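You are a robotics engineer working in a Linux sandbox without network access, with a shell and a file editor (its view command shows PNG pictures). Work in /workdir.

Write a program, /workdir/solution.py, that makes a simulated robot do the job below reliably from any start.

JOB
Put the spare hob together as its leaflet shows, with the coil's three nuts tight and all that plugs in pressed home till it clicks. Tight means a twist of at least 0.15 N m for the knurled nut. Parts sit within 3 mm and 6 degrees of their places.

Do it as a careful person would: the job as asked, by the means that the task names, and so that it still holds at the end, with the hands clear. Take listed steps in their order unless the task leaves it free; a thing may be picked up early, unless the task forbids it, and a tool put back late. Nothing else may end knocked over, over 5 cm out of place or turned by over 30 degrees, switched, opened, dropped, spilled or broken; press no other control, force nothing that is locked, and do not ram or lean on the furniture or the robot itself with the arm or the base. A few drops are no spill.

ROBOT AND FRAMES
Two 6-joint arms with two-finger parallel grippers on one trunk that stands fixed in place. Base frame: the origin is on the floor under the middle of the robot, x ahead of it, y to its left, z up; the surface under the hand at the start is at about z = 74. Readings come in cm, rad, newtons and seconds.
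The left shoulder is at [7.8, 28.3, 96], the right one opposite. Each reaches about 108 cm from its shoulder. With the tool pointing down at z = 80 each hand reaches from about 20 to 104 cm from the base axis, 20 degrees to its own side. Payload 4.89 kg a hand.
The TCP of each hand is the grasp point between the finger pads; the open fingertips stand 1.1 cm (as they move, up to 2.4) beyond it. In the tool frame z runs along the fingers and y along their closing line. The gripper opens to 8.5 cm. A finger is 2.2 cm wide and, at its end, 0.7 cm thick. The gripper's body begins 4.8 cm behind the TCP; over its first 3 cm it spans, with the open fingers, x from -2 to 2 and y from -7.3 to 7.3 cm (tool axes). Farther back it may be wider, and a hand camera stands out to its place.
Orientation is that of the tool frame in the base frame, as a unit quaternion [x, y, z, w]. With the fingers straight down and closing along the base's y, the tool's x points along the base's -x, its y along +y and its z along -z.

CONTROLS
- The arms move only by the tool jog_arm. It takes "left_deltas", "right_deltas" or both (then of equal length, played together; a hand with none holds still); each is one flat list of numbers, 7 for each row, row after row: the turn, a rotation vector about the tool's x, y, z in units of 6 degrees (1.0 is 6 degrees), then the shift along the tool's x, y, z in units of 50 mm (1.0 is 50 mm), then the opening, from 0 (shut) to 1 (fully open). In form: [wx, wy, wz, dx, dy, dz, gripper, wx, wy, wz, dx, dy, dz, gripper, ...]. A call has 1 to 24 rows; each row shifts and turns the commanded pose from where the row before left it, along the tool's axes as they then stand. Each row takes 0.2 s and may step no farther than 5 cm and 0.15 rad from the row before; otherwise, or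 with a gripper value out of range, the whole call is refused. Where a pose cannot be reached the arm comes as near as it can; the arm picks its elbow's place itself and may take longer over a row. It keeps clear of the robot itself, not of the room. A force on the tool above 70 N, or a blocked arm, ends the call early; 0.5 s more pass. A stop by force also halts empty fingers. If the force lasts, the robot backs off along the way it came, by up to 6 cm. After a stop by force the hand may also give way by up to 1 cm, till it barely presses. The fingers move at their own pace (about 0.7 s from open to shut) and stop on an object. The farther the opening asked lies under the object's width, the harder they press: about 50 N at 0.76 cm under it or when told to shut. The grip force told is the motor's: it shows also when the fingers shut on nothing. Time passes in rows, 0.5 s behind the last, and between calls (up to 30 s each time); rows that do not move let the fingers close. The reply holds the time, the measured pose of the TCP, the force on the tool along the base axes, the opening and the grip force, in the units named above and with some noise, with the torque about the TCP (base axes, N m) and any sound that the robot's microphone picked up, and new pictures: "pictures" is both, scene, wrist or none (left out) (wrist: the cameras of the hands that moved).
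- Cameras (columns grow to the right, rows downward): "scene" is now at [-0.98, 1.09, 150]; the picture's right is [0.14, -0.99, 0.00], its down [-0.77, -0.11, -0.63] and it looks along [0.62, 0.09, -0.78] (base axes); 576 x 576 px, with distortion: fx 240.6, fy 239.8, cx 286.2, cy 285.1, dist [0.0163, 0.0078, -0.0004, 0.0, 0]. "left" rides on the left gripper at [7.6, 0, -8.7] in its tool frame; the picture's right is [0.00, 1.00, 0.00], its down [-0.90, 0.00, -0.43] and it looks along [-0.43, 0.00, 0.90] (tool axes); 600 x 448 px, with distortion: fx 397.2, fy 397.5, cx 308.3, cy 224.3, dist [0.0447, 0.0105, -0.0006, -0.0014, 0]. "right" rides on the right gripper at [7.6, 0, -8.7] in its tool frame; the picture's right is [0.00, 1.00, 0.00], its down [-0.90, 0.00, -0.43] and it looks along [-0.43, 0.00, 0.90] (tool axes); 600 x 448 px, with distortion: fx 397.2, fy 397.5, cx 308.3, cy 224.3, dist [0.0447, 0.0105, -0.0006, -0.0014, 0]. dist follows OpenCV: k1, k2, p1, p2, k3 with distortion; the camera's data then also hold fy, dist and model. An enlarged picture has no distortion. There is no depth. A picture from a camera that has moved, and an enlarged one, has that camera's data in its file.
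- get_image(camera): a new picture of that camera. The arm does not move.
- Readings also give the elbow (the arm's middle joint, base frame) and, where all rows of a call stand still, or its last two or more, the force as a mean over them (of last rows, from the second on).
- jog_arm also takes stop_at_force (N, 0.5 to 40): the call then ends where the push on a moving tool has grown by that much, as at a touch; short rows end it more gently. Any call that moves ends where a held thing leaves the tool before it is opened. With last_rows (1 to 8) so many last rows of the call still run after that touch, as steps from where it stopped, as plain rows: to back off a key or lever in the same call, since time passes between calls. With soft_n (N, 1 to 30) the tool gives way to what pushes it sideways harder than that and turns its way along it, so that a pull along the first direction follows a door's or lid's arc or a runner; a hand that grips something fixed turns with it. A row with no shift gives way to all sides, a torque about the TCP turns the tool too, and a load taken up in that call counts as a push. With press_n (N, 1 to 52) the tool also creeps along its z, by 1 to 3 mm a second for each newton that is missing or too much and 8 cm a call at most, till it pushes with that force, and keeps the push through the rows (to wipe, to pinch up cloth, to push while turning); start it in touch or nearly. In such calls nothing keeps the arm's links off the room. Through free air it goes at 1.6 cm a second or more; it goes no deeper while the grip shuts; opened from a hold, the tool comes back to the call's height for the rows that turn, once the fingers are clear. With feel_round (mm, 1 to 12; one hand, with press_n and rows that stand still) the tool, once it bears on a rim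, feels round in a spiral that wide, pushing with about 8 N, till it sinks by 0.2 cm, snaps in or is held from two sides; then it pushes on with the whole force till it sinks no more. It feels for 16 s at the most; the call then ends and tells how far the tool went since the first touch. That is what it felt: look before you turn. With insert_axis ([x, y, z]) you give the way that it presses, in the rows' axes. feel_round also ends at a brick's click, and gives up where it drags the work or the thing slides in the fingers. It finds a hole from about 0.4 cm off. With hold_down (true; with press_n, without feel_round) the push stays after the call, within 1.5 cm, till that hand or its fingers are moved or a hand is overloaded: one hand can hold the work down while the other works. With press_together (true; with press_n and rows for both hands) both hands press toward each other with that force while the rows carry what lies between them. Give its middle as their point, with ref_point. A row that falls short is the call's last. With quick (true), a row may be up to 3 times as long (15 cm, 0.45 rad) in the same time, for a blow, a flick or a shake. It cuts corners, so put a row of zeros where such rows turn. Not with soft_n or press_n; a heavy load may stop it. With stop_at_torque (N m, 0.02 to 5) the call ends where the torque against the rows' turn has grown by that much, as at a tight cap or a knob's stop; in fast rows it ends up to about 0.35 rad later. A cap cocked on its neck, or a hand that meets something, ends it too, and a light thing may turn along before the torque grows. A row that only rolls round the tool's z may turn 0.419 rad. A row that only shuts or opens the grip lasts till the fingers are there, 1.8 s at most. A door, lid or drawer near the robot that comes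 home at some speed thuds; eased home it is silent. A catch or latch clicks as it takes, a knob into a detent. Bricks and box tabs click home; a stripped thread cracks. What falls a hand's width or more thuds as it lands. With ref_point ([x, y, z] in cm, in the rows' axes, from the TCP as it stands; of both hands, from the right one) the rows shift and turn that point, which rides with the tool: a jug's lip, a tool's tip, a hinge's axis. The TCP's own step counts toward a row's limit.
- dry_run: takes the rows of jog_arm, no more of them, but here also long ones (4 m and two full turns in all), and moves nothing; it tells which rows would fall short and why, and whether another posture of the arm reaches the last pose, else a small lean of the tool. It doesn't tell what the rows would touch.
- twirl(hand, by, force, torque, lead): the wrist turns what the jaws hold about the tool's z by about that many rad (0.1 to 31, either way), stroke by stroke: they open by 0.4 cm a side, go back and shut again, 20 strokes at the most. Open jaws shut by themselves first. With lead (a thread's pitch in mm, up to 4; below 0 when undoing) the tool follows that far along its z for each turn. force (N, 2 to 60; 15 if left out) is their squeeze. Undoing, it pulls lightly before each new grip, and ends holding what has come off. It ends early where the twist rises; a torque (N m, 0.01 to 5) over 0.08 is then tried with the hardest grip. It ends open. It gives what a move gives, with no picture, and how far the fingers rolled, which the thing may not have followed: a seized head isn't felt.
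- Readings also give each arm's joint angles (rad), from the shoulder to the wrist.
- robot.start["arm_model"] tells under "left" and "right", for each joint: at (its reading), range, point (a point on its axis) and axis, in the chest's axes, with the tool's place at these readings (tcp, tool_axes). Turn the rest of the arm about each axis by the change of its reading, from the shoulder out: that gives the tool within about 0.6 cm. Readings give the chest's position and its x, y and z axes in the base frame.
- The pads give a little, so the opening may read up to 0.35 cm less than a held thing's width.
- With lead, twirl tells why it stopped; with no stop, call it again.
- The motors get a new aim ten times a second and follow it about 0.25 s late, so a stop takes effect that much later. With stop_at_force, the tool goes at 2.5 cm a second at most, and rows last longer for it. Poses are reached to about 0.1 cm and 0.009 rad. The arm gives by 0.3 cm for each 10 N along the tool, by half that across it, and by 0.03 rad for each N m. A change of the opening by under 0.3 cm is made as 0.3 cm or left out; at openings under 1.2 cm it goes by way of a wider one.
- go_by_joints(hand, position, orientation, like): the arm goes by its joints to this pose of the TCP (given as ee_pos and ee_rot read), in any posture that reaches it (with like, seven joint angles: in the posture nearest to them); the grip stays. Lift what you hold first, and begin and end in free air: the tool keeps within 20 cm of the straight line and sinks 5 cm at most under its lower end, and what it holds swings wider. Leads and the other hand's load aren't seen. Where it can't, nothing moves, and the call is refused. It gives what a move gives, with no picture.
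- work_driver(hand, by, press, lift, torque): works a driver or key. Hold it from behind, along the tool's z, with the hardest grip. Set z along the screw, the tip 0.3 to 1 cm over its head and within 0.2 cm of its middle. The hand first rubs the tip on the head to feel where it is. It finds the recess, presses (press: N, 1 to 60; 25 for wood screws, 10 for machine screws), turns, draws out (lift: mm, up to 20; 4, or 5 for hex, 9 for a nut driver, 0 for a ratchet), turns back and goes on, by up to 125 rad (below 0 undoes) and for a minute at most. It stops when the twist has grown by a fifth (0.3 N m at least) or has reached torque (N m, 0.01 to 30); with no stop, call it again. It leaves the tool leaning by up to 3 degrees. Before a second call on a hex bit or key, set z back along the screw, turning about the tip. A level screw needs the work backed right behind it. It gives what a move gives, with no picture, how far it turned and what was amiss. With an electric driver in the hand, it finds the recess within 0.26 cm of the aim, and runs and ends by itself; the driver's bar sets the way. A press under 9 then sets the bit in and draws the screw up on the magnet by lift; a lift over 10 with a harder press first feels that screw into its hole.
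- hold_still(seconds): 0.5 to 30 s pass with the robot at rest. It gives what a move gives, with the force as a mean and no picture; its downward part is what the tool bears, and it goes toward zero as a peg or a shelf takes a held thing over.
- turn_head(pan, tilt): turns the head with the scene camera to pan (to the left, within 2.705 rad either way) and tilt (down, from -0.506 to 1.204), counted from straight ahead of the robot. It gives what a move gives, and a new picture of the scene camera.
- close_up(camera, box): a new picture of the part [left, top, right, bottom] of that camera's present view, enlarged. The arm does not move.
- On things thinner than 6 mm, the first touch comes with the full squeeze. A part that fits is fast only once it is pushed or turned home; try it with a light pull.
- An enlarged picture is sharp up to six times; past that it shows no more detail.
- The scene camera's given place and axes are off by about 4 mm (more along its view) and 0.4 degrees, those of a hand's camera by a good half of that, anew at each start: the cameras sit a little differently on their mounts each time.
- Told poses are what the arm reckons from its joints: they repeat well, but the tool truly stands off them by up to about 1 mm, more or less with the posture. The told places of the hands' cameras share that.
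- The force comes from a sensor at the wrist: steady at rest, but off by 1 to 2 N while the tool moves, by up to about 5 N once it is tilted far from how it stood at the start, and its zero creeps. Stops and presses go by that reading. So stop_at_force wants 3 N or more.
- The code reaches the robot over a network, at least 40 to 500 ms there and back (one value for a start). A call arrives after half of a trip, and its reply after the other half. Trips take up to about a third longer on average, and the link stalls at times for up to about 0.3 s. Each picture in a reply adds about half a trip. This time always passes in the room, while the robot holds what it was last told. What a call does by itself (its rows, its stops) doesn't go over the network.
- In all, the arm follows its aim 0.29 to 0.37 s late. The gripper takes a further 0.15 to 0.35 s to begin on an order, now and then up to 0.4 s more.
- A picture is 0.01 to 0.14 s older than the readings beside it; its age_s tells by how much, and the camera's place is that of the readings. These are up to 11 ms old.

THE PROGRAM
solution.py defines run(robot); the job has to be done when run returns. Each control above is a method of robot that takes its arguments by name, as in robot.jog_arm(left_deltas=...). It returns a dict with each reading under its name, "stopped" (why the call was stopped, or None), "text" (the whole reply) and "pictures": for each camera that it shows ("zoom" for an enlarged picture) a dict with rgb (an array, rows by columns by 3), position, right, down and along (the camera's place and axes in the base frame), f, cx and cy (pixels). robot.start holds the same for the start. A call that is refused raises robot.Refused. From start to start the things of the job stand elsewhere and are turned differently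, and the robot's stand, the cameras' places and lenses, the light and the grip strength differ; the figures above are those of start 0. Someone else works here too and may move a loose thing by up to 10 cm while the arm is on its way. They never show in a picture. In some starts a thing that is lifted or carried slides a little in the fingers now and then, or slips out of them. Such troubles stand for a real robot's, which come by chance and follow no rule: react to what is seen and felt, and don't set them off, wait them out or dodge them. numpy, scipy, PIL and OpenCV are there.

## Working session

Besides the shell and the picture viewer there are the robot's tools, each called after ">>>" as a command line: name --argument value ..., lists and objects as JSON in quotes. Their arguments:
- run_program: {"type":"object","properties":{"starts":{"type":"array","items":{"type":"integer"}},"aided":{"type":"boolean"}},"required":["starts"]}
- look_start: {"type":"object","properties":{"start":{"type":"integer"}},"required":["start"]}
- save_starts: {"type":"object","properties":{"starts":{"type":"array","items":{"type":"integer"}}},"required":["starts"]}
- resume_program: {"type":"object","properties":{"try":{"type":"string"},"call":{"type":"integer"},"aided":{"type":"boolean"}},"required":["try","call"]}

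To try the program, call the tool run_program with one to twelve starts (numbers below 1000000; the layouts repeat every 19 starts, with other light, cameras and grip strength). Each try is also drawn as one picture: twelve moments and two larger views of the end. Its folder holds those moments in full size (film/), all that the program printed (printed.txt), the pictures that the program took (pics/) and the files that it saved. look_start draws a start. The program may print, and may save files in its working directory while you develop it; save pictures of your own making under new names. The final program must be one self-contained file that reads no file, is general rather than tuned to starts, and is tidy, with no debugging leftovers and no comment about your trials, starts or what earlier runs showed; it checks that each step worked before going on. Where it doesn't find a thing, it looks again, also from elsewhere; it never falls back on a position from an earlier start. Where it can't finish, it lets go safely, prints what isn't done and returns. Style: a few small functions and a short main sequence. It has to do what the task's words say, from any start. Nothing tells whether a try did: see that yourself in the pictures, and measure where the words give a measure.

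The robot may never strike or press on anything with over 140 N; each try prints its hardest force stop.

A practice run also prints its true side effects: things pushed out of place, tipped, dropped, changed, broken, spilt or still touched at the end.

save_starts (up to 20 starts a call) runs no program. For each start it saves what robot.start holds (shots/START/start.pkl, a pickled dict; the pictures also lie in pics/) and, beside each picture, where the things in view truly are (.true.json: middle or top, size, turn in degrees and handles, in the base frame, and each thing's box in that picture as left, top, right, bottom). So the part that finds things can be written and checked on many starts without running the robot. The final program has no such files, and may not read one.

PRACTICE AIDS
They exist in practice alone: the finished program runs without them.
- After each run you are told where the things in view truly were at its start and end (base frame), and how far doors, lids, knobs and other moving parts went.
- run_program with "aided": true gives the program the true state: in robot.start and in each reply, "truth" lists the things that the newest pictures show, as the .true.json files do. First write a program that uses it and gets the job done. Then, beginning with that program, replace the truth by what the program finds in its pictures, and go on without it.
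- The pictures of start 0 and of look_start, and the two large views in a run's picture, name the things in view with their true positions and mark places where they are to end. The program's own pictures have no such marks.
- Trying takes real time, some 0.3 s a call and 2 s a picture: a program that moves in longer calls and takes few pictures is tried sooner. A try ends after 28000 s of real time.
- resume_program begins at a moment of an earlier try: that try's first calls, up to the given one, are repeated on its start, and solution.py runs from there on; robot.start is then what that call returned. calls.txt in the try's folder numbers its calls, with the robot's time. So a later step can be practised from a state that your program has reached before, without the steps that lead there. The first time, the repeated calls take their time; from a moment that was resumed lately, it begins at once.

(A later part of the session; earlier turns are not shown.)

```bash
cd /workdir && cat src/30_hand.py src/35_kinds.py
```

```text
# ---------------------------------------------------------------- the arms

WIDE = 8.5
DOWN = turn(Y * 180)
CAMERA = shift(7.6, 0, -8.7) @ turn(Y * -25.6) @ turn(Z * 90)


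def fingertip(gap):
    """How far the fingertips stand beyond the TCP."""
    return np.sqrt(5.75 ** 2 - (gap / 2 - 0.567) ** 2) - 3.3


def fingers(gap):
    """Pads, their backing and the knuckles, in the tool's axes."""
    tip = fingertip(gap)
    return [box(0, side * (gap / 2 + out), tip - far, tip - near, length, width) for side in (-1, 1)
            for out, far, near, length, width in ((0.35, 3.8, 0, 2.2, 0.7), (1.0, 4, 0.6, 1.4, 0.7),
                                                  (1.5, 7, 4, 2.8, 3.0))]


@functools.lru_cache(None)
def hand_points(width, play, margin):
    """Points round a hand whose fingers move between a width and so much play a side, with a margin."""
    tip, out, wide = fingertip(width), play + margin, 2 * margin + 0.8
    pads = [box(0, side * (width + out + thick) / 2, tip - far, tip - near, length + 2 * margin, out + thick)
            for side in (-1, 1) for thick, far, near, length in ((0.7, 3.8, 0, 2.2), (1.35, 4.3, 0.6, 1.4))]
    spans = np.linspace(width + 2 * out + 6, max(13.2, width + 6) + wide, 5)
    levels = np.linspace(tip - 4.2, -7, 5)
    body = [*(box(0, 0, level - 1.3, level, 2.7 + wide, span) for level, span in zip(levels, spans)),
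            box(0, 0, -9, -4.5, 4 + wide, 8), rod(0, 0, -20, -8, 7.5 + wide),
            box(8.2, 0, -11.9, -7.8, 3.4 + wide, 2.8 + wide), box(-4.2, 0, -12.5, -7.7, 2.4 + wide, 4 + wide)]
    return np.vstack([skin(pads, 0.45), skin(body, 1.3)])


def finger_edges(gap):
    tip, edges = fingertip(gap), []
    for side in (-1, 1):
        for x, ends in ((1.092, [(0.652, 0.46), (0.652, 3.5)]), (1.092, [(0.146, 1.1), (0.146, 3.5)]),
                        (1.092, [(0.1, 0.36), (0.55, 0.36)]), (1.092, [(0.2, 3.768), (0.55, 3.768)]),
                        (-1.092, [(-0.009, 0.8), (-0.009, 3.4)])):
            edges.append(segment(*(np.array([x, side * (gap / 2 + out), tip - back]) for out, back in ends), 0.07))
    return Shape(marks=edges)


def posture(sign, pose):
    """The three wrist joints' places and the last joint's roll for a tool pose; None where it is out of reach."""
    shoulder = np.array([6, 42 * sign, 96])
    last = pose[:3, 3] - 24.18 * pose[:3, 2]
    out = last - shoulder
    if norm(out[:2]) < 25:
        return None
    heading = np.arctan2(out[1], out[0]) + sign * np.arcsin(13.4 / norm(out[:2]))
    across = np.array([-np.sin(heading), np.cos(heading), 0])
    link = np.array([-pose[2, 2] * across[1], pose[2, 2] * across[0], pose[0, 2] * across[1] - pose[1, 2] * across[0]])
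    link /= norm(link)
    middle = last - 10.03 * link
    first = middle + 12.7 * sign * across
    if not 22 < norm(first - shoulder) < 81.2:
        return None
    return np.array([first, middle, last]), np.degrees(np.arctan2(link @ pose[:3, 1], -link @ pose[:3, 0]))


def eyeing(point, distance, yaw, slant):
    """The tool pose whose camera looks at a point, heading along yaw and slanting so far from straight down."""
    return flat(*point, yaw) @ turn(Y * (180 - slant)) @ turn(Z * 90) @ shift(z=-distance) @ inv(CAMERA)


class Hand:
    """One arm with its gripper and its camera."""

    def __init__(self, robot, side, sign):
        self.robot, self.side, self.sign = robot, side, sign
        self.reply, self.opening = robot.start, WIDE
        self.lens = robot.start["pictures"][side]
        self.mount = np.eye(4)
        self.clicked = False

    def reading(self, name):
        return self.reply[f"{self.side}_{name}"]

    @property
    def gap(self):
        return self.reading("finger_gap")

    @property
    def pose(self):
        pose = shift(*self.reading("ee_pos"))
        pose[:3, :3] = Rotation.from_quat(self.reading("ee_rot")).as_matrix()
        return pose

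    def order(self, control, **arguments):
        self.reply = getattr(self.robot, control)(**arguments)
        self.clicked |= bool(re.search("heard:.*(snap|click)", self.reply["text"]))
        if "left the tool" in str(self.reply["stopped"]):
            raise Slip(f"something slipped out of the {self.side} hand")
        return self.reply["stopped"]

    def jog(self, poses, **options):
        """Run through these poses, one to a row. Returns why it stopped early, if it did."""
        steps = [inv(before) @ after for before, after in zip([self.pose] + poses, poses)]
        rows = np.array([[*turn_of(step) / 6, *step[:3, 3] / 5, self.opening / WIDE] for step in steps])
        for first in range(0, len(rows), 24):
            deltas = {f"{self.side}_deltas": rows[first:first + 24].ravel().tolist()}
            if self.order("jog_arm", pictures="none", **deltas, **options):
                return self.reply["stopped"]
        return None

    def way(self, start, end, stride):
        """Poses on a straight line, rolling the way round that the last joint allows."""
        postures = [posture(self.sign, pose) for pose in (start, end)]
        roll, end_roll = [found[1] for found in postures] if all(postures) else (0, 0)
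        swing = turn_of(turn(Z * roll) @ inv(start) @ end @ turn(Z * -end_roll))
        offset = end[:3, 3] - start[:3, 3]
        count = int(max(norm(offset) / stride, (norm(swing) + abs(end_roll - roll)) / min(8, 3 * stride))) + 1
        return [shift(*share * offset) @ start @ turn(Z * -roll) @ turn(share * swing)
                @ turn(Z * (roll + share * (end_roll - roll))) for share in np.arange(1, count + 1) / count]

    def move(self, *targets, stride=4.0, **options):
        poses = []
        for start, end in zip((self.pose,) + targets, targets):
            poses += poses[-1:] + self.way(start, end, stride)
        return self.jog(poses, **options)

    def settle(self, target):
        """Come as near to a pose as the arm can be aimed."""
        for _ in range(3):
            if abs(target[:3, 3] - self.pose[:3, 3]).max() < 0.06 and norm(turn_of(inv(self.pose) @ target)) < 0.35:
                return
            self.move(target, stride=1.0)

    def grip(self, opening):
        self.opening = float(np.clip(opening, 0, WIDE))
        self.jog([self.pose] * 2)

    def look(self, points=None):
        """A picture of the hand's camera, enlarged to these points."""
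        size = np.array(self.lens["rgb"].shape[1::-1])
        low, high = np.zeros(2), size
        if points is not None:
            local = apply(inv(self.pose @ CAMERA), points)
            pixels = [self.lens["cx"], self.lens["cy"]] + self.lens["f"] * local[:, :2] / np.maximum(local[:, 2:], 1)
            low = np.clip(pixels.min(0) - 15, 0, size - 100)
            high = np.clip(pixels.max(0) + 15, low + 100, size)
        picture = self.robot.close_up(camera=self.side, box=[int(edge) for edge in (*low, *high)])["pictures"]["zoom"]
        return View(picture, self.mount, [(self.pose, fingers(self.gap))])

    def calibrate(self):
        """Find how the camera really sits on the hand, from where it sees the fingers."""
        steps = []
        for opening in (4, 6, WIDE):
            self.grip(opening)
            edges = finger_edges(self.gap)
            view = self.look(apply(self.pose, edges.edges[:, :3])).within(self.pose)
            view.screens = []
            seen, _ = search([view], edges, [shift(z=z) for z in np.arange(-0.8, 0.81, 0.1)], 0.8, 0.04)[0]
            seen, score = fit([view], edges, seen, np.array([0.3, 0.3, 0.3, 0.6, 0.6, 0.6]), (0.08, 0.06, 0.05, 0.04))
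            if score > 0.75:
                error = inv(view.pose) @ inv(seen) @ view.pose
                steps.append([*error[:3, 3], *turn_of(error)])
        if steps:
            self.mount = self.mount @ nudged(np.eye(4), np.mean(steps, 0))
        return bool(steps)


# ---------------------------------------------------------------- the hob's parts

def plug(length, width, height, spacing):
    """A block with two pin holes in its underside."""
    return Shape([box(0, 0, 0, height, length, width)], [circle(side * spacing / 2, 0, 0, 0.35) for side in (-1, 1)])


def lug(x, y):
    """The edges of one of the coil's arms, which has its hole at x, y."""
    hole, out = np.array([x, y, 0.43]), np.array([x, y, 0]) / np.hypot(x, y)
    across = np.cross(Z, out)
    sides = [segment(hole + side * across + (6.3 - np.hypot(x, y)) * out, hole + side * across + 0.4 * out, 0.2)
             for side in (-1, 1)]
    return np.vstack([circle(*hole, 0.7, 0.06), *sides])


UPRIGHT = np.eye(4)


class Kind:
    """A sort of part. Its axes stand in the middle of its underside, with x along its length.

    tint: its brightness, red over green and green over blue, as logarithms against the table's.
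    colours: those of the patches that give it away in a picture, and size: how wide such a patch is.
    period: the turn about z after which it looks the same (0 for a round part).
    tips: the turns, from upright, in which it may lie after a fall. It may be laid out in the first few, too (laid).
    """

    def __init__(self, name, shape, tint, colours=(), size=(0, 0), period=0, tips=(X * 90,), laid=0):
        self.name, self.shape, self.tint, self.colours, self.size = name, shape, tint, colours, size
        self.period, self.tips, self.laid = period, tips, laid

    def rests(self, count=None):
        """Its poses on the level 0: upright, and tipped in so many ways."""
        return [shift(z=-self.bottom(pose)) @ pose for pose in (UPRIGHT, *map(turn, self.tips[:count]))]

    def bottom(self, pose):
        return apply(pose, np.vstack(self.shape.hulls))[:, 2].min()

    def matches(self, tint, leeway=1.0):
        return (abs(tint - self.tint) < leeway * np.array([0.9, 0.42, 0.65])).all()


POSTS = [(8.3, 0), (-3.8, 7.5), (-3.8, -7.5)]
SOCKETS = [(-0.6, -6, 1.845, 3.243), (2.9, -6, 1.845, 3.243), (0, 0, 1.447, 2.842), (4, 0, 1.838, 2.217),
           (-4.59, 0, 1.73, 4.54)]
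FRAMES = [(-10.19, 0, 2.15, 10.34), (0, 6, 3.36, 3.36), (7.19, -5.6, 2.943, 6.134), (5.8, 6.2, 5.155, 5.155), *SOCKETS]
PINS = [*((x, y + side * apart / 2, 0.7, 0.24) for side in (-1, 1)
          for x, y, apart in ((0, 0, 1.4), (4, 0, 1.0), (-0.6, -6, 1.8), (2.9, -6, 1.8), (-10.19, 0, 8))),
        (0, 6, 1.7, 0.9), (3.8, 8.2, 1.4, 0.4), (7.8, 4.2, 1.4, 0.4), (7.19, -3.2, 1.0, 0.4), (7.19, -8, 1.0, 0.4)]
BOARD = 1.1
OVER_TIPS, PLUG_TIPS = (X * 90, X * 180), (X * 90, Y * 90, X * 180)

BASE = Kind("base", Shape(
    [rod(x, y, BOARD, BOARD + 4.25, 0.6) for x, y in POSTS],
    [rectangle(-1.6, 0, 0.5, 23.8, 20, 0.5), rectangle(-1.6, 0, BOARD + 0.76, 22.5, 18.8, 0.5)],
    [rectangle(x, y, BOARD, length, width) for x, y, length, width in FRAMES],
    [box(-1.6, 0, 0, 0.9, 23.8, 20), box(-1.6, 0, 0, BOARD, 22.5, 18.8),
     *(rod(x, y, BOARD, BOARD + height, diameter) for x, y, height, diameter in PINS),
     *(box(-4.59, side * 1.475, BOARD, BOARD + 1.56, 1.33, 1.14) for side in (-1, 1)),
     *(box(-1.6 + side * 11.11, 0, 0, BOARD + 0.76, 0.28, 18.8) for side in (-1, 1)),
     *(box(-1.6, side * 9.26, 0, BOARD + 0.76, 22.5, 0.28) for side in (-1, 1))], 0.3), (-1.0, -0.7, 0.5), period=360)
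CHOKE = Kind("choke", Shape(
    [rod(0, 0, 0.3, 1.15, 3.0)], [circle(0, 0, 1.4, 2.55), circle(0, 0, 1.4, 1.5)], plain=[rod(0, 0, 0, 1.39, 2.5)]),
    (-1.1, 0.7, 0.9), ["warm"], (2.3, 4.5))
SINK = Kind("heat sink", Shape(
    [box(0, 0, 0, 0.5, 6, 2.8), *(box(0, y, 0.5, 2.4, 3.5, 0.17) for y in np.linspace(-1.315, 1.315, 6))],
    [circle(side * 2.4, 0, 0.5, 0.5) for side in (-1, 1)], pitch=0.2),
    (-0.2, 0, 0), ["pale", "dark"], (4, 9), 180, OVER_TIPS)
FAN = Kind("fan", Shape(
    [box(0, 0, 0, 1.5, 5, 5)], [circle(0, 0, 1.5, 4.4), circle(0, 0, 1.5, 1.8),
                                *(circle(x, y, 1.5, 0.5) for x in (-2, 2) for y in (-2, 2))]),
    (-1.3, 0.05, 0), ["dark"], (4.5, 9), 90)
FILTER = Kind("filter", plug(2.6, 1.2, 1.7, 1.4), (-0.5, 0.2, 1.7), ["warm"], (2, 4.5), 180, PLUG_TIPS, 1)
RELAY = Kind("relay", plug(2.0, 1.6, 1.8, 1.0), (-0.6, -0.5, -0.7), ["blue"], (1.5, 4.5), 180, PLUG_TIPS)
CAPACITOR = Kind("capacitor", plug(3.0, 1.6, 2.2, 1.8), (-1.4, 0.1, 0), ["dark"], (2.5, 5.5), 180, PLUG_TIPS, 1)
CONTROL = Kind("control board", Shape(
    [box(0, 0, 0, 1.2, 10, 1.8), box(0, 0, 1.2, 1.4, 12.4, 3.15), box(-3, 0, 1.4, 4.8, 3.55, 1.95),
     box(4, 0, 1.4, 2.77, 1.6, 1.6), rod(4, 0, 2.77, 6.8, 0.55)], pitch=0.2),
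    (-0.7, -0.1, 0.2), ["dark", "pale"], (3, 16), 360, (X * 100, X * -100), 2)
FUSE = Kind("fuse", Shape([lying_rod(0, 0.32, 3.2, 0.64)], [ends_of(lying_rod(0, 0.32, 2.14, 0.64), 0.08)], pitch=0.08),
            (-0.2, 0, 0), ["pale"], (2.5, 5), 180, ())
CRADLE = Kind("fuse in its cradle", Shape(
    [box(0, 0, -0.88, -0.68, 4.4, 1.8), lying_rod(0, 0.32, 3.2, 0.64),
     *(box(x, y, -0.68, 0.32, 0.6, 0.53) for x in (-1.2, 1.2) for y in (-0.635, 0.635))],
    plain=[box(x, 0, -0.68, 0, 0.6, 1.78) for x in (-1.2, 1.2)]), (-0.1, 0, 0), ["pale"], (2.5, 7), 180)
SPACER = Kind("spacer", Shape([rod(0, 0, 0, 2.8, 1.6)], [circle(0, 0, z, 0.73) for z in (0, 2.8)]),
              (0, 0, 0), ["pale"], (1.2, 5))
COIL = Kind("coil", Shape(
    [rod(0, 0, 1.15, 1.65, 0.55)],
    [circle(0, 0, 1.15, 2.2, 0.15), circle(0, 0, 1.11, 5.95, 0.3), circle(0, 0, 1.11, 12.17, 0.4),
     *(lug(x - 0.8, y) for x, y in POSTS)],
    plain=[rod(0, 0, 0, 1.1, 12.15), *(rod(x - 0.8, y, 0, 0.42, 2.0) for x, y in POSTS)]),
    (-1.3, 0.8, 0.9), period=360, tips=())
NUT = Kind("nut", Shape(
    [rod(0, 0, 0.45, 1.33, 2.14)], [circle(0, 0, 1.4, 0.64, 0.06)], plain=[rod(0, 0, 0, 1.39, 1.3)]),
    (-0.9, 0.45, 1.3), ["warm"], (1.5, 3.5), 0, OVER_TIPS)
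RED_CAP = Kind("red cap", Shape([rod(0, 0, 0, 1.12, 1.68)]), (-0.8, 1.2, 0.25), ["warm"], (1.2, 3), 0, OVER_TIPS)
COVER = Kind("cover", Shape(
    [box(10.9, 0, 5.9, 7.4, 2, 20)],
    [rectangle(0, 0, 5.9, 23.8, 20, 0.5), segment(np.array([-6.18, -10, 5.9]), np.array([-6.18, 10, 5.9]), 0.5),
     circle(-8.6, -4, 5.9, 1.1, 0.2), rectangle(-8.6, 3, 5.9, 1.8, 3.2, 0.3),
     *(circle(1.9, 0, 5.9, diameter, 0.5) for diameter in (13.6, 14.4, 5.5, 6.0)),
     *(rectangle(10.9, y, 7.4, 1.2, 0.4, 0.6) for y in range(-8, 9))],
    plain=[box(0, 0, 0, 5.9, 23.8, 20)], pitch=0.5), (-1.3, 0.2, 0.1), period=360, tips=())
KNOB = Kind("knob", Shape([rod(0, 0, 0, 1.8, 3.14)]), (-1.3, 0.1, 0), ["dark"], (2.5, 5.5), 0, OVER_TIPS)

SMALL = [CHOKE, SINK, FAN, FILTER, RELAY, CAPACITOR, CONTROL, CRADLE, FUSE, SPACER, NUT, RED_CAP, KNOB]
LARGE = [BASE, COVER, COIL]
# Parts that only the holes in their undersides tell up from down: how far apart these are, and how wide.
HOLES = {FILTER: (1.4, 0.35), RELAY: (1.0, 0.35), CAPACITOR: (1.8, 0.35), RED_CAP: (0, 0.55), KNOB: (0, 0.55)}


# A hold: the pose of the fingertips in a part's axes, the width between them and the most that it is good for.
DRAG, CARRY, SEAT = range(3)
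ROUND, ACROSS, ALONG = range(0, 360, 30), (0, 180), (90, 270)
TIPPED = (-90, -60, -50, -45, -40, 40, 45, 50, 60, 90)


def holds(point, width, yaws, pitches=(0,), use=SEAT):
    return [(flat(*point, yaw) @ DOWN @ turn(Y * pitch), width, use) for yaw in yaws for pitch in pitches]


def slanted(point, width, yaws, pitches=(15, 30), use=CARRY, past=0.5):
    """Holds with the pads' lowest corners just past a point."""
    return [(flat(*point, yaw) @ DOWN @ shift(past * side) @ turn(Y * -pitch * side) @ shift(-1.1 * side), width, use)
            for yaw in yaws for pitch in pitches for side in (-1, 1)]


def any_side(point, *widths, past=0.4):
    """Holds that close along x, y or z, where that has a width, with the fingers coming from any side."""
    return [(shift(*point) @ closing @ turn(Y * pitch) @ turn(Z * roll) @ shift(z=past), width, CARRY)
            for closing, width in zip((turn(Z * 90), UPRIGHT, turn(X * 90)), widths) if width
            for pitch in range(0, 360, 15) for roll in ACROSS]


def round_holds(level, low, width, height):
    return (holds((0, 0, level), width, ROUND) + slanted((0, 0, low), width, ROUND, (15, 30, 45))
            + any_side((0, 0, height / 2), width, 0, height))


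def plug_holds(length, width, height):
    return (holds((0, 0, height - 1.2), width, ACROSS) + holds((0, 0, height - 1.2), length, ALONG)
            + any_side((0, 0, height / 2), length, width, height))


def ridge_holds():
    """Holds on the cover's ridge. Off its middle, or leaning over the glass, they only serve to drag it."""
    found = holds((10.9, 0, 6.05), 2.0, ALONG) + slanted((10.9, 0, 5.98), 2.0, ALONG, (10, 20, 30), SEAT, 1.0)
    for y, lean, yaw in itertools.product((0, -7, 7), (0, 9, 18), ALONG):
        sine = np.sin(np.radians(lean))
        found.append((shift(10.95, y, 5.95 + 2 * sine) @ turn(Y * -lean) @ turn(Z * yaw) @ DOWN, 2 + 0.8 * sine, DRAG))
    return found


HOLDS = {
    BASE: [hold for y in (0, -4, 4) for hold in holds((-12.71, y, BOARD + 0.2), 0.28, ALONG, use=DRAG)],
    CHOKE: round_holds(0.3, 0.2, 3.0, 1.4),
    SINK: holds((0, 0, 1.0), 2.8, ACROSS) + any_side((0, 0, 1.1), 0, 2.8, 2.4) + any_side((0, 0, 0.4), 6.0),
    FAN: [hold for z in (0.45, 0.85) for hold in holds((0, 0, z), 5.0, ACROSS + ALONG)] + any_side((0, 0, 0.75), 5, 5),
    FILTER: plug_holds(2.6, 1.2, 1.7),
    RELAY: plug_holds(2.0, 1.6, 1.8),
    CAPACITOR: plug_holds(3.0, 1.6, 2.2),
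    CONTROL: holds((-3, 0, 2.8), 1.95, ACROSS) + holds((-3, 0, 3.0), 3.55, ALONG, (-100, -80, *TIPPED, 80, 100), CARRY)
    + holds((-3, 0, 4.8), 3.55, ALONG, (-140, -130, -120, 120, 130, 140), CARRY)
    + holds((-3, 0, 3.0), 1.95, ACROSS, (-45, -30, -15, 15, 30, 45), CARRY),
    FUSE: [hold for hold in slanted((0, 0, -0.08), 0.64, ACROSS, (30,), SEAT, 0.3) if hold[0][2, 0] > 0]
    + slanted((0, 0, 0.05), 0.64, ACROSS, (0, 15, 30, 45)),
    SPACER: round_holds(1.3, 1.0, 1.6, 2.8),
    COIL: holds((0, 0, 0.6), 2.2, ROUND) + slanted((0, 0, 0.53), 2.2, ROUND, (8, 15, 25, 35), past=0.3),
    NUT: round_holds(0.85, 0.3, 2.14, 1.4),
    RED_CAP: round_holds(0.3, 0.2, 1.68, 1.12),
    COVER: ridge_holds(),
    KNOB: round_holds(0.4, 0.2, 3.14, 1.8),
}
HOLDS[CRADLE] = HOLDS[FUSE]


def off_middle(kind):
    """Further holds, for a part that is hemmed in: with the pads moved sideways as far as they still have it."""
    moved = [(tips @ shift(way), width, CARRY) for tips, width, _ in HOLDS[kind] for way in (-0.65, 0.65, -1.5, 1.5)]
    return [hold for hold in moved if kind not in LARGE
            and abs(apply(inv(hold[0]), kind.shape.middle)[0]) < (1.6 if kind is FUSE else 0.7)]


HOOKS = [flat(12.3 + 0.8 * np.tan(np.radians(pitch)), 0, 6.5) @ turn(Y * (180 - pitch)) @ shift(-1.1) @ turn(Z * roll)
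         for pitch in (30, 40) for roll in ACROSS]

# The parts that plug in, and where a fingertip may press on each.
CLICKING = {FILTER: (0, 0, 1.7), RELAY: (0, 0, 1.8), CAPACITOR: (0, 0, 2.2), CONTROL: (1, 0, 1.4), FUSE: (0, 0, 0.64),
            RED_CAP: (0, 0, 1.12), KNOB: (0, 0, 1.8)}

# The leaflet: each part's x, y, height and turn on the circuit board, in the order of the steps.
STEPS = [(CHOKE, 0, 6, 0, 0), (SINK, 7.19, -5.6, 0, 90), (FAN, 5.8, 6.2, 0, 0),
         (FILTER, 0, 0, 0, 90), (RELAY, 4, 0, 0, 90), (CAPACITOR, -0.6, -6, 0, 90), (CAPACITOR, 2.9, -6, 0, 90),
         (CONTROL, -10.19, 0, 0, -90), (FUSE, -4.59, 0, 1.09, 90),
         *((SPACER, x, y, 0, 0) for x, y in POSTS), (COIL, 0.8, 0, 2.8, 0), *((NUT, x, y, 3.22, 0) for x, y in POSTS),
         (RED_CAP, 0.8, 0, 3.95, 0), (COVER, -1.6, 0, -0.2, 0), (KNOB, -10.19, -4, 5.35, 0)]
```

```bash
cd /workdir && cat src/40_room.py
```

```text
# ---------------------------------------------------------------- the table and what lies on it

CELL = 0.2
SURE = 0.75
CORNER = np.array([0.0, -80.0])
CELLS = np.moveaxis(np.mgrid[:650, :900], 0, -1) * CELL + CORNER


def disc(radius):
    return cv2.getStructuringElement(cv2.MORPH_ELLIPSE, (2 * round(radius) + 1,) * 2)


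def cells_of(points):
    i, j = np.round((points[..., :2] - CORNER) / CELL).astype(int).T
    return np.clip(i, 0, len(CELLS) - 1), np.clip(j, 0, len(CELLS[0]) - 1)


def distances(mask):
    """For each cell of a mask, how far (cm) it is from the nearest cell outside it."""
    return CELL * cv2.distanceTransform(np.uint8(mask), cv2.DIST_L2, 5)


def paint(image, points, value):
    """Fill the outline round some points, given as column and row."""
    cv2.fillConvexPoly(image, cv2.convexHull(np.round(points * 8).astype(np.int32)), value, shift=3)


def colour_masks(view):
    """Where a picture shows the bare table, the tints against it, and where things of each colour are."""
    slope = np.sqrt(sum(part ** 2 for part in np.gradient(view.tones(1.4), axis=(0, 1))).sum(2))
    smooth = cv2.morphologyEx(np.uint8(slope < 0.04), cv2.MORPH_OPEN, np.ones((5, 5)))

    def brightest(mask):
        labels = cv2.connectedComponents(np.uint8(mask), connectivity=4)[1]
        return labels == 1 + np.bincount(labels.ravel(), (view.rgb.min(2) ** 2).ravel(), 2)[1:].argmax()

    logs = np.log((cv2.GaussianBlur(view.rgb, (0, 0), 1.2) + 2) / (np.median(view.rgb[brightest(smooth)], 0) + 2))
    light, warmth = logs.mean(2), logs[..., 0] - logs[..., 2]
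    hue = norm(logs - light[..., None], axis=2)
    plain = (smooth > 0) & (hue < 0.11) & (light > -0.6)
    return brightest(plain), np.dstack([light, -np.diff(logs)]), {
        "blue": warmth < -0.5, "warm": warmth > 0.5, "dark": (light < -0.5) & (hue < 0.25), "pale": ~plain}


def patches(view, mask, tints, level):
    """The middle, the width (cm) and the tint of each patch of a mask."""
    mask = cv2.morphologyEx(np.uint8(mask), cv2.MORPH_OPEN, np.ones((3, 3)))
    for outline in cv2.findContours(mask, cv2.RETR_LIST, cv2.CHAIN_APPROX_SIMPLE)[0]:
        pixel, radius = cv2.minEnclosingCircle(outline)
        if cv2.contourArea(outline, True) < -20:
            middle = view.ground(pixel, level + 0.9)
            inside = cv2.drawContours(np.zeros_like(mask), [outline], 0, 1, cv2.FILLED) & mask
            yield middle, 2 * radius / view.scale(middle), np.median(tints[inside > 0], 0)


def silhouette(view, hulls, margin):
    """Where a picture shows some solids, with a margin (cm) round them."""
    mask = np.zeros(view.rgb.shape[:2], np.uint8)
    for hull in hulls:
        paint(mask, np.clip(view.project(hull), -3000, 3000), 1)
    return cv2.dilate(mask, disc(min(margin * view.scale(hulls[0][0]), 30))) > 0


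def locate(views, kind, rests, point, radius):
    """The pose in which a part of this kind, lying near a point in one of these ways, best fits some pictures."""
    shape, best = kind.shape, (shift(*point), 0.0)
    step = max(0.1, shape.radius / 30, radius / 40)
    for rest in rests:
        upright = rest[2, 2] > 0.99
        yaws = np.arange(0, (kind.period if upright else 360) or 1, min(15, 100 * step / shape.radius))
        centred = shift(*-apply(rest, shape.middle)[:2]) @ rest
        pose, score = search(views, shape, [flat(*point[:2], 0, yaw) @ centred for yaw in yaws], radius, step)[0]
        if shape.radius > 8 and score > 0.25:
            middle = apply(pose, shape.middle)
            yaws = yaw_of(pose) + np.add.outer([0, 90, 120, 180, 240, 270], np.arange(-3, 3.1)).ravel()
            pose, score = search(views, shape, [flat(*middle[:2], 0, yaw) @ centred for yaw in yaws], 2.0, 0.15)[0]
        if score > 0.4:
            best = max(best, fit(views, shape, pose), key=score_of)
    return best


def wrong_way_up(view, kind, pose):
    """Whether the end of a part that a picture shows has holes where it should have none, or the reverse."""
    (spacing, hole), height = HOLES[kind], 2 * kind.shape.middle[2]
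    eye = apply(inv(pose), view.eye)
    tones, end = view.tones(max(0.8, 0.025 * view.scale(pose[:3, 3]))).mean(2), height * (eye[2] > height / 2)
    rings = [[np.median(sample(tones, view.project(apply(pose, circle(side * spacing / 2, 0, end, size)[None, :, :3]))))
              for size in (1.85 * hole, hole / 2)] for side in (-1, 1)]
    darker = np.mean([outer - inner for outer, inner in rings])
    log("holes", kind.name, end, darker, eye)
    return abs(eye[2] - end) > 0.15 * norm(eye) and (darker > 0.12) == (end > 0)


def attitudes(kind, carried):
    """How a dropped part may be turned: a large one much as it was carried, a small one in any way."""
    if kind in LARGE:
        return [turn(vector) @ turn(Z * yaw_of(carried)) for vector in itertools.product(range(-18, 19, 6), repeat=3)]
    most = {NUT: 180, SINK: 180, CONTROL: 120, FUSE: 30}.get(kind, 90)
    return [turn(Z * yaw) @ turn(X * tilt) @ turn(Z * roll) for tilt in range(0, most + 1, 15)
            for yaw in np.linspace(0, 360, max(1, round(24 * np.sin(np.radians(tilt)))), endpoint=False)
            for roll in range(0, kind.period or 1, 15)]


def levelled(kind, pose):
    """The same pose of a round part, turned about its axis so that the line across it is level."""
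    if kind is FUSE:
        return pose @ shift(*kind.shape.middle) @ turn(X * -np.degrees(np.arctan2(*pose[2, 1:3]))) @ shift(*-kind.shape.middle)
    return pose if kind.period else pose @ turn(Z * -np.degrees(np.arctan2(*pose[2, :2])))


class Thing:
    def __init__(self, kind, pose, score=1.0):
        self.kind, self.pose, self.score = kind, pose, score
        self.seat = None

    @property
    def middle(self):
        return apply(self.pose, self.kind.shape.middle)

    @property
    def credit(self):
        return self.score + 0.05 * np.log(self.kind.shape.radius)

    def settle(self, seat):
        """Count it as part of the hob from now on, with this pose in the base's axes."""
        self.seat, self.score = seat, 1.0

    def hulls(self):
        """Points round each of its solids."""
        return [apply(self.pose, hull) for hull in self.kind.shape.hulls]

    def covers(self, point):
        """Whether its outline, seen from above, takes in a point."""
        outline = cv2.convexHull(np.float32(np.vstack(self.hulls())[:, :2]))
        return cv2.pointPolygonTest(outline, tuple(point[:2]), False) > 0

    def sits_in(self, pose):
        """Whether it lies in a pose, as far as that can be told for such a part."""
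        tipped = norm(np.cross(self.pose[:3, 2], pose[:3, 2])) > 0.08 or self.pose[2, 2] < 0
        turned = self.kind.period and abs(wrapped(yaw_of(self.pose) - yaw_of(pose), self.kind.period)) > 4
        return norm(self.middle - apply(pose, self.kind.shape.middle)) < 0.3 and not tipped and not turned

    def weigh(self, view, tints):
        """Lower its score for what is hidden of it in a picture, and to nothing if the colour there is wrong."""
        share = view.shows(apply(self.pose, self.kind.shape.edges[:, :3])).mean()
        shown = tints[silhouette(view, self.hulls(), 0) & ~np.isnan(tints[..., 0])]
        self.score *= min(1, 0.55 + 0.6 * share) if len(shown) and self.kind.matches(np.median(shown, 0)) else 0
        return self


class Room:
    """The table as far as it has been seen, the wall to its left and the things found on it."""

    def __init__(self):
        self.level, self.wall, self.front = 74.0, 55.0, 30.0
        self.bare = np.zeros(CELLS.shape[:2], bool)
        self.known = self.bare.copy()
        self.things, self.shunned, self.dropped = [], [], set()
        self.counts = {kind: 1 for kind in SMALL + LARGE} | {CAPACITOR: 2, SPACER: 3, NUT: 3, FUSE: 0}

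    def on_table(self, view, mask):
        """A mask of a picture, laid out on the table's cells."""
        points = np.dstack([CELLS, np.full(self.bare.shape, self.level)])
        pixels = view.project(points)
        inside = ((pixels >= 0) & (pixels <= view.size - 1)).all(2) & (norm(points - view.eye, axis=2) < 70)
        return inside & (sample(np.float32(mask), pixels) > 0.5)

    def note(self, view, bare):
        """Add the bare table that a picture shows."""
        self.bare |= self.on_table(view, bare)
        rows, columns = self.bare.sum(1), np.flatnonzero(self.bare.sum(0) > 25)
        if len(columns):
            self.front = CELLS[np.argmax(rows[6:] - rows[:-6]) + 3, 0, 0]
            runs = np.split(columns, np.flatnonzero(np.diff(columns) > 1) + 1)
            self.wall = CELLS[0, runs[np.argmax([run[0] < 600 and run[-1] for run in runs])][-1], 1] + 0.3

    def near_table(self, point):
        i, j = cells_of(point)
        return self.front + 1 < point[0] and point[1] < self.wall and self.bare[i - 20:i + 20, j - 20:j + 20].any()

    def inspect(self, hand):
        """Take a picture from where the hand is, and add the things in it that are not known yet."""
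        view = hand.look()
        bare, tints, colours = colour_masks(view)
        hidden = silhouette(view, [apply(hand.pose, hull) for hull in Shape(fingers(hand.gap)).hulls], 0.15)
        tints[hidden] = np.nan
        self.note(view, bare)
        self.things = [thing for thing in self.things if thing.seat is not None or not view.shows(thing.middle[None])[0]
                       or bare[silhouette(view, thing.hulls(), 0)].mean() < 0.7]
        for kind in filter(self.lacks, LARGE):
            point = view.ground(view.size * [0.5, 0.4], self.level + kind.shape.middle[2])
            self.add(Thing(kind, *locate([view], kind, [shift(z=self.level)], point, 20)).weigh(view, tints))
        for colour, mask in colours.items():
            for middle, width, tint in patches(view, mask & ~hidden, tints, self.level):
                kinds = [kind for kind in filter(self.lacks, SMALL) if colour in kind.colours
                         and kind.size[0] < width < kind.size[1] and kind.matches(tint, 1.3)]
                if kinds and self.near_table(middle) and not self.explains(view, middle):
                    self.add(max((thing.weigh(view, tints) for thing in self.guesses(hand, kinds, middle)),
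                                 key=lambda thing: thing.credit))
        for thing in filter(lambda thing: thing.score > 0.68, self.things):
            self.known |= self.on_table(view, silhouette(view, thing.hulls(), 1.0))

    def lacks(self, kind, least=SURE):
        return sum(thing.kind is kind and thing.score > least for thing in self.things) < self.counts[kind]

    def explains(self, view, point):
        column, row = np.clip(view.project(point), 0, view.size - 1).astype(int)
        return any(thing.score > SURE and norm(thing.middle[:2] - point[:2]) < thing.kind.shape.radius + 8
                   and silhouette(view, thing.hulls(), 0.4)[row, column] for thing in self.things)

    def guesses(self, hand, kinds, middle):
        """Enlarge a patch and fit each of these kinds to it."""
        for large in {kind is CONTROL for kind in kinds}:
            group = [kind for kind in kinds if (kind is CONTROL) == large]
            reach = max(kind.shape.radius for kind in group) + 1 + 2 * large
            view = hand.look(middle + reach * np.vstack([np.eye(3), -np.eye(3)]) * [1, 1, 0.3])
            for kind in group:
                rests = [shift(z=self.level) @ rest for rest in kind.rests(None if kind in self.dropped else kind.laid)]
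                yield Thing(kind, *locate([view], kind, rests, middle, 4.5 if large else 1.3))

    def add(self, thing):
        """Take a thing in, unless one that fits better is in its place."""
        if thing.score > 0.6:
            rivals = [other for other in self.things if other.covers(thing.middle) or thing.covers(other.middle)
                      or other.kind is thing.kind in LARGE]
            if all(thing.credit > other.credit for other in rivals):
                self.things = [other for other in self.things if other not in rivals] + [thing]

    def screens(self, point, without=()):
        """The solids that may hide something near a point."""
        return [(thing.pose, thing.kind.shape.solids) for thing in self.things if thing not in without
                and thing.kind not in (BASE, CRADLE) and norm(thing.middle - point) < 18]

    def hob(self):
        """The base with all that has been put on it, as one kind of thing."""
        parts = sorted((thing for thing in self.things if thing.seat is not None), key=lambda thing: thing.kind is not BASE)
        return Kind("hob", Group([(thing.seat, thing.kind.shape) for thing in parts]), None, period=360)

    def novelties(self, views, base):
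        """The places on the circuit board where these pictures show something that is neither board nor a known part."""
        x, y = np.mgrid[-12.4:9.3:0.1, -8.9:9:0.1]
        points, odd = apply(base.pose, np.dstack([x, y, 0 * x + BOARD + 0.05])), 0
        sockets = np.any([(abs(x - u) < length / 2) & (abs(y - v) < width / 2) for u, v, length, width in SOCKETS], 0)
        for view in views:
            tints = sample(np.float32(colour_masks(view)[1]), view.project(points))
            view.screens += [(thing.pose, thing.kind.shape.solids) for thing in self.things]
            shown = cv2.erode(np.uint8(view.shows(points.reshape(-1, 3)).reshape(x.shape) & ~sockets), disc(2))
            odd = odd + cv2.morphologyEx(shown & (tints[..., 1] > -0.25), cv2.MORPH_OPEN, disc(2))
        odd = cv2.GaussianBlur(np.float32(odd), (0, 0), 7, borderType=cv2.BORDER_CONSTANT)
        peaks = (odd == cv2.dilate(odd, disc(25))) & (odd > 0.35 * len(views))
        log("novel", [(*p[:2].round(1).tolist(), round(float(o), 2)) for p, o in zip(points[peaks], odd[peaks])])
        return points[peaks][np.argsort(-odd[peaks])[:3]]

    def leads(self, views, kind, carried, point, reach):
        """Rough poses of a dropped part near a point, borne by other things, that these pictures support best."""
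        shape, heights, found, leads = kind.shape, np.float32(self.heights()), [], []
        turns = [attitude @ shift(*-shape.middle) for attitude in attitudes(kind, carried)]
        top = min(heights[norm(CELLS - point[:2], axis=2) < reach + shape.radius].max(), self.level + 6)
        for z in np.arange(self.level + 1.8, top + shape.middle[2] + 1.2, 2.1):
            found += search(views, shape, [shift(*point[:2], z) @ pose for pose in turns], reach,
                            np.clip(shape.radius / 15, 0.12, 0.3), np.arange(-0.9, 1, 0.3))
        under, beside = cv2.erode(heights, disc(1)), cv2.dilate(heights, disc(3))
        for pose, _ in sorted(found, key=score_of, reverse=True):
            points = apply(pose, shape.skin)
            borne = (points[:, 2] < beside[cells_of(points)] + 0.6).any()
            sunk = kind is not COVER and (points[:, 2] < under[cells_of(points)] - 0.5).mean() > 0.12
            if borne and not sunk and sum(norm(apply(other - pose, shape.middle)) < 1 for other in leads) < 8:
                leads.append(pose)
        return leads[:24]

    def spot(self, views, kind, carried, point, reach):
        """The best fits of a part that fell on the base near a point. Lying flat on the board is the likeliest."""
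        fits = [fit(views, kind.shape, lead, np.array([1, 1, 1, 15, 15, 15]))
                for lead in self.leads(views, kind, carried, point, reach)]
        if kind not in LARGE:
            pose, score = locate(views, kind, [shift(z=self.level + BOARD) @ rest for rest in kind.rests()], point, reach)
            fits.append((pose, 1.1 * score))
        log("spotted", [(round(float(s), 2), *apply(p, kind.shape.middle).round(1).tolist(), round(p[2, 2], 1).item()) for p, s in fits[-1:] + sorted(fits, key=score_of, reverse=True)[:6:2]])
        things = [Thing(kind, levelled(kind, pose), score) for pose, score in fits if score > 0.5]
        return [thing for thing in things
                if all(norm(other.middle - thing.middle) > 0.9 for other in self.things if other.seat is not None)]

    def heights(self, without=()):
        """How high things stand on each cell. Whatever is not known is taken to be the higher the wider it is."""
        free = cv2.morphologyEx(np.uint8(self.bare | self.known), cv2.MORPH_CLOSE, disc(4))
        free = cv2.morphologyEx(free, cv2.MORPH_OPEN, disc(7)) | (CELLS[..., 0] < self.front + 2)
        clutter = (1 - free) * np.minimum(1.5 + 2 * distances(1 - free), 30) + 200 * (CELLS[..., 1] > self.wall)
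        tops = np.zeros_like(clutter, np.float32)
        hulls = [hull for thing in self.things if thing not in without for hull in thing.hulls()]
        for hull in sorted(hulls, key=lambda points: points[:, 2].max()):
            paint(tops, (hull[:, 1::-1] - CORNER[::-1]) / CELL, hull[:, 2].max() - self.level)
        return self.level + np.maximum(tops, clutter)
```

```bash
cd /workdir && cat src/50_plan.py
```

```text
# ---------------------------------------------------------------- planning

BALL = np.array([way for way in itertools.product((-1, 0, 1), repeat=3) if any(way)], float)
BALL /= norm(BALL, axis=1)[:, None]
PARKS = {1: flat(34, 38, 108) @ DOWN, -1: flat(34, -45, 108) @ DOWN}
LEEWAYS = [(0.6, 0.5), (0.35, 0.15), (0.25, 0), (0.15, -0.1)]


def above(heights, points):
    return (points[:, 2] > heights[cells_of(points)]).all()


def clear(heights, hand, tool, points, spare=1.2):
    """Whether the arm reaches a tool pose with its wrist and these points (in the tool's axes) in free air."""
    arm = posture(hand.sign, tool)
    if not arm:
        return False
    apart = norm((np.vstack([arm[0], tool[:3, 3]]) - PARKS[-hand.sign][:3, 3])[:, :2], axis=1).min()
    wrist = (arm[0][:, None] + (6.3 + spare) * BALL).reshape(-1, 3)
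    return abs(arm[1]) < 169 and apart > 20 + 4 * spare and above(heights, wrist) and above(heights, apply(tool, points))


def hover(tool):
    """From where a hand looks at a thing before it takes it."""
    return shift(z=2) @ tool @ shift(z=-3)


def dragged_through(start, end):
    """Poses of a thing that slides over the table."""
    step = np.r_[end[:3, 3] - start[:3, 3], turn_of(end @ inv(start))]
    count = int(max(norm(step[:3]) / 0.6, norm(step[3:]) / 2.5)) + 1
    return [nudged(start, step * share) for share in np.arange(1, count + 1) / count]


Move = collections.namedtuple("Move", "hand thing grip width play target use")


class Planner:
    """Finds how to bring one thing to a goal: in one move, or by way of free spots on the table."""

    def __init__(self, room, hands, thing, without=()):
        self.room, self.hands, self.thing = room, hands, thing
        self.heights = room.heights([thing, *without])
        self.taken = (self.heights > room.level + 0.1) | (CELLS[..., 0] < room.front + 4)
        self.space = distances(~self.taken)
        self.tried = {}

    def fits(self, hand, tool, width, leeway):
        key = (hand.sign, tool.tobytes(), width, leeway)
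        if key not in self.tried:
            arm = posture(hand.sign, shift(z=5) @ tool)
            self.tried[key] = bool(arm and abs(arm[1]) < 160 and not any(alike(tool, other) for other in self.room.shunned)
                                   and clear(self.heights, hand, tool, hand_points(width, *leeway)))
        return self.tried[key]

    def on_base(self, pose):
        return self.thing.kind is not CRADLE and self.thing.kind.bottom(pose) > self.room.level + 0.5

    def grips(self, start, end, least):
        """Tool poses in the thing's axes, with the fingertips off the table in both poses; the plainest first."""
        kind, found = self.thing.kind, []
        floors = ((start, kind.bottom(start)), (end, self.room.level))
        for tips, width, use in HOLDS[kind] + (off_middle(kind) if self.on_base(start) else []):
            if use >= least and max(pose[2] @ tips[:, 2] for pose in (start, end)) < -0.47:
                for pose, floor in floors:
                    lowest = apply(pose @ tips, [[1.1, 0, 0], [-1.1, 0, 0]])[:, 2].min()
                    tips = inv(pose) @ shift(z=max(0, floor + 0.17 - lowest)) @ pose @ tips
                tilt = max(tilt_of(pose @ tips) for pose in (start, end))
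                cost = round(tilt) + (40, 5, 0)[use] + abs(yaw_of(start @ tips)) / 100
                found.append((cost, tips @ shift(z=-fingertip(width)), width, use))
        return [entry[1:] for entry in sorted(found, key=lambda entry: entry[0])]

    def moves(self, start, targets, seating):
        """Single moves from a pose to any of some targets, which all rest in the same way."""
        grips = self.grips(start, targets[0], SEAT if seating else DRAG)
        for leeway, hand, (grip, width, use) in itertools.product(LEEWAYS[:3 + self.on_base(start)], self.hands, grips):
            if not all(self.fits(hand, tool, width, leeway) for tool in (start @ grip, hover(start @ grip))):
                continue
            for target in sorted(targets, key=lambda pose: abs(yaw_of(pose @ grip))) if seating else targets:
                if self.fits(hand, target @ grip, width, leeway) and (use > DRAG or all(
                        self.has_room(pose, 0) and self.fits(hand, pose @ grip, width, leeway)
                        for pose in dragged_through(start, target))):
                    yield Move(hand, self.thing, grip, width, leeway[0], target, SEAT if seating else min(use, CARRY))

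    def hooked(self):
        """A short pull on the cover, with the open fingers behind its ridge."""
        start = self.thing.pose
        for hand, tips, side in itertools.product(self.hands, HOOKS, (0, -0.8, 0.8)):
            grip, target = tips @ shift(z=-fingertip(WIDE)), start @ shift(-2.4, side)
            if self.has_room(target, 0) and self.fits(hand, start @ grip, WIDE, (0, 0.15)):
                return Move(hand, self.thing, grip, WIDE, 0, target, DRAG)
        return None

    def has_room(self, pose, margin):
        return (self.space[cells_of(apply(pose, self.thing.kind.shape.skin))] > margin).all()

    def spots(self, rest, avoid=None):
        """Poses on free parts of the table: near where it is for the cover, before the robot for a smaller thing."""
        shape, large = self.thing.kind.shape, self.thing.kind is COVER
        points, space = CELLS[::10, ::10].reshape(-1, 2), self.space[::10, ::10].ravel()
        near = self.thing.middle[:2] if large else [max(self.room.front + 14, 50), 8]
        cost = norm(points - near, axis=1) - (0.5 if large else 3) * np.minimum(space, shape.radius + 9)
        centred, chosen, poses = shift(*-apply(rest, shape.middle)[:2], self.room.level) @ rest, [], []
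        for index in np.argsort(cost):
            point = points[index]
            if space[index] > 0.7 * shape.radius and (large or all(norm(point - other) > 10 for other in chosen)):
                turned = [flat(*point, 0, yaw) @ centred for yaw in range(0, 360, 15 if large else 45)]
                turned = [pose for pose in turned if self.has_room(pose, 1.0) and (avoid is None or norm(
                    (apply(pose, shape.skin) - avoid.middle)[:, :2], axis=1).min() > avoid.kind.shape.radius + 7)]
                poses += sorted(turned, key=lambda pose: norm(turn_of(pose @ inv(self.thing.pose))))
                chosen += [point] * bool(turned)
                if len(chosen) == (20 if large else 3):
                    break
        return poses

    def route(self, goals, seating):
        """The first of the fewest moves that bring the thing to one of the goals, or None."""
        kind, start = self.thing.kind, self.thing.pose
        rests = [] if kind in (BASE, CRADLE) else [UPRIGHT] if start[2, 2] > 0.7 else kind.rests()
        stages, known = [self.spots(rest) for rest in rests], {}

        def first_move(pose, depth):
            if (id(pose), depth) not in known:
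                moves = self.moves(pose, goals, seating) if depth == 0 else (
                    move for spots in stages[:depth ** 2] if spots for move in self.moves(pose, spots, False)
                    if first_move(move.target, depth - 1))
                known[id(pose), depth] = next(moves, None)
            return known[id(pose), depth]

        return next(filter(None, (first_move(start, depth) for depth in range(4) if goals)), None)


def plan(room, hands, thing, goals, seating, waiting=()):
    """The next move toward a goal. It may be one that takes a neighbour out of the way."""
    outline = cKDTree(apply(thing.pose, thing.kind.shape.skin)[:, :2])
    loose = sorted((other for other in room.things if other.seat is None and other not in (thing, *waiting)
                    and other.kind not in (BASE, CRADLE)),
                   key=lambda other: outline.query(apply(other.pose, other.kind.shape.skin)[:, :2])[0].min())
    for count in range(min(len(loose), 4) + 1):
        planner = Planner(room, hands, thing, loose[:count])
        move = planner.route(goals, seating) or thing.kind is COVER and planner.hooked()
        if move and count:
            spots = Planner(room, hands, loose[count - 1]).spots(UPRIGHT, thing)
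            return plan(room, hands, loose[count - 1], spots, False, (thing, *waiting))
        if move:
            return move
    raise Trouble(f"the hands cannot get the {thing.kind.name} to its place")


def seats(base, step):
    """The poses in which a step's part may go onto the base."""
    kind, x, y, height, yaw = step
    return [base @ flat(x, y, BOARD + height, yaw + more) for more in range(0, 360, kind.period or 30)]


def beyond_reach(base):
    """How much nearer the base has to come for the left hand to hold the cover over it."""
    x, y, _ = apply(base, [9.3, 0, 0])
    return x - 6 - np.sqrt(89.3 ** 2 - (y - 42) ** 2)


def nearer(base, cover):
    """A pose within reach for a base that stands too far off, with room beside it to turn the cover."""
    gap = np.vstack(cover.hulls())[:, 1].min() - np.vstack(base.hulls())[:, 1].max()
    aside = shift(y=np.clip(gap - 5.5, -3, 0)) @ base.pose
    return [shift(-beyond_reach(aside) - 0.3) @ aside]
```

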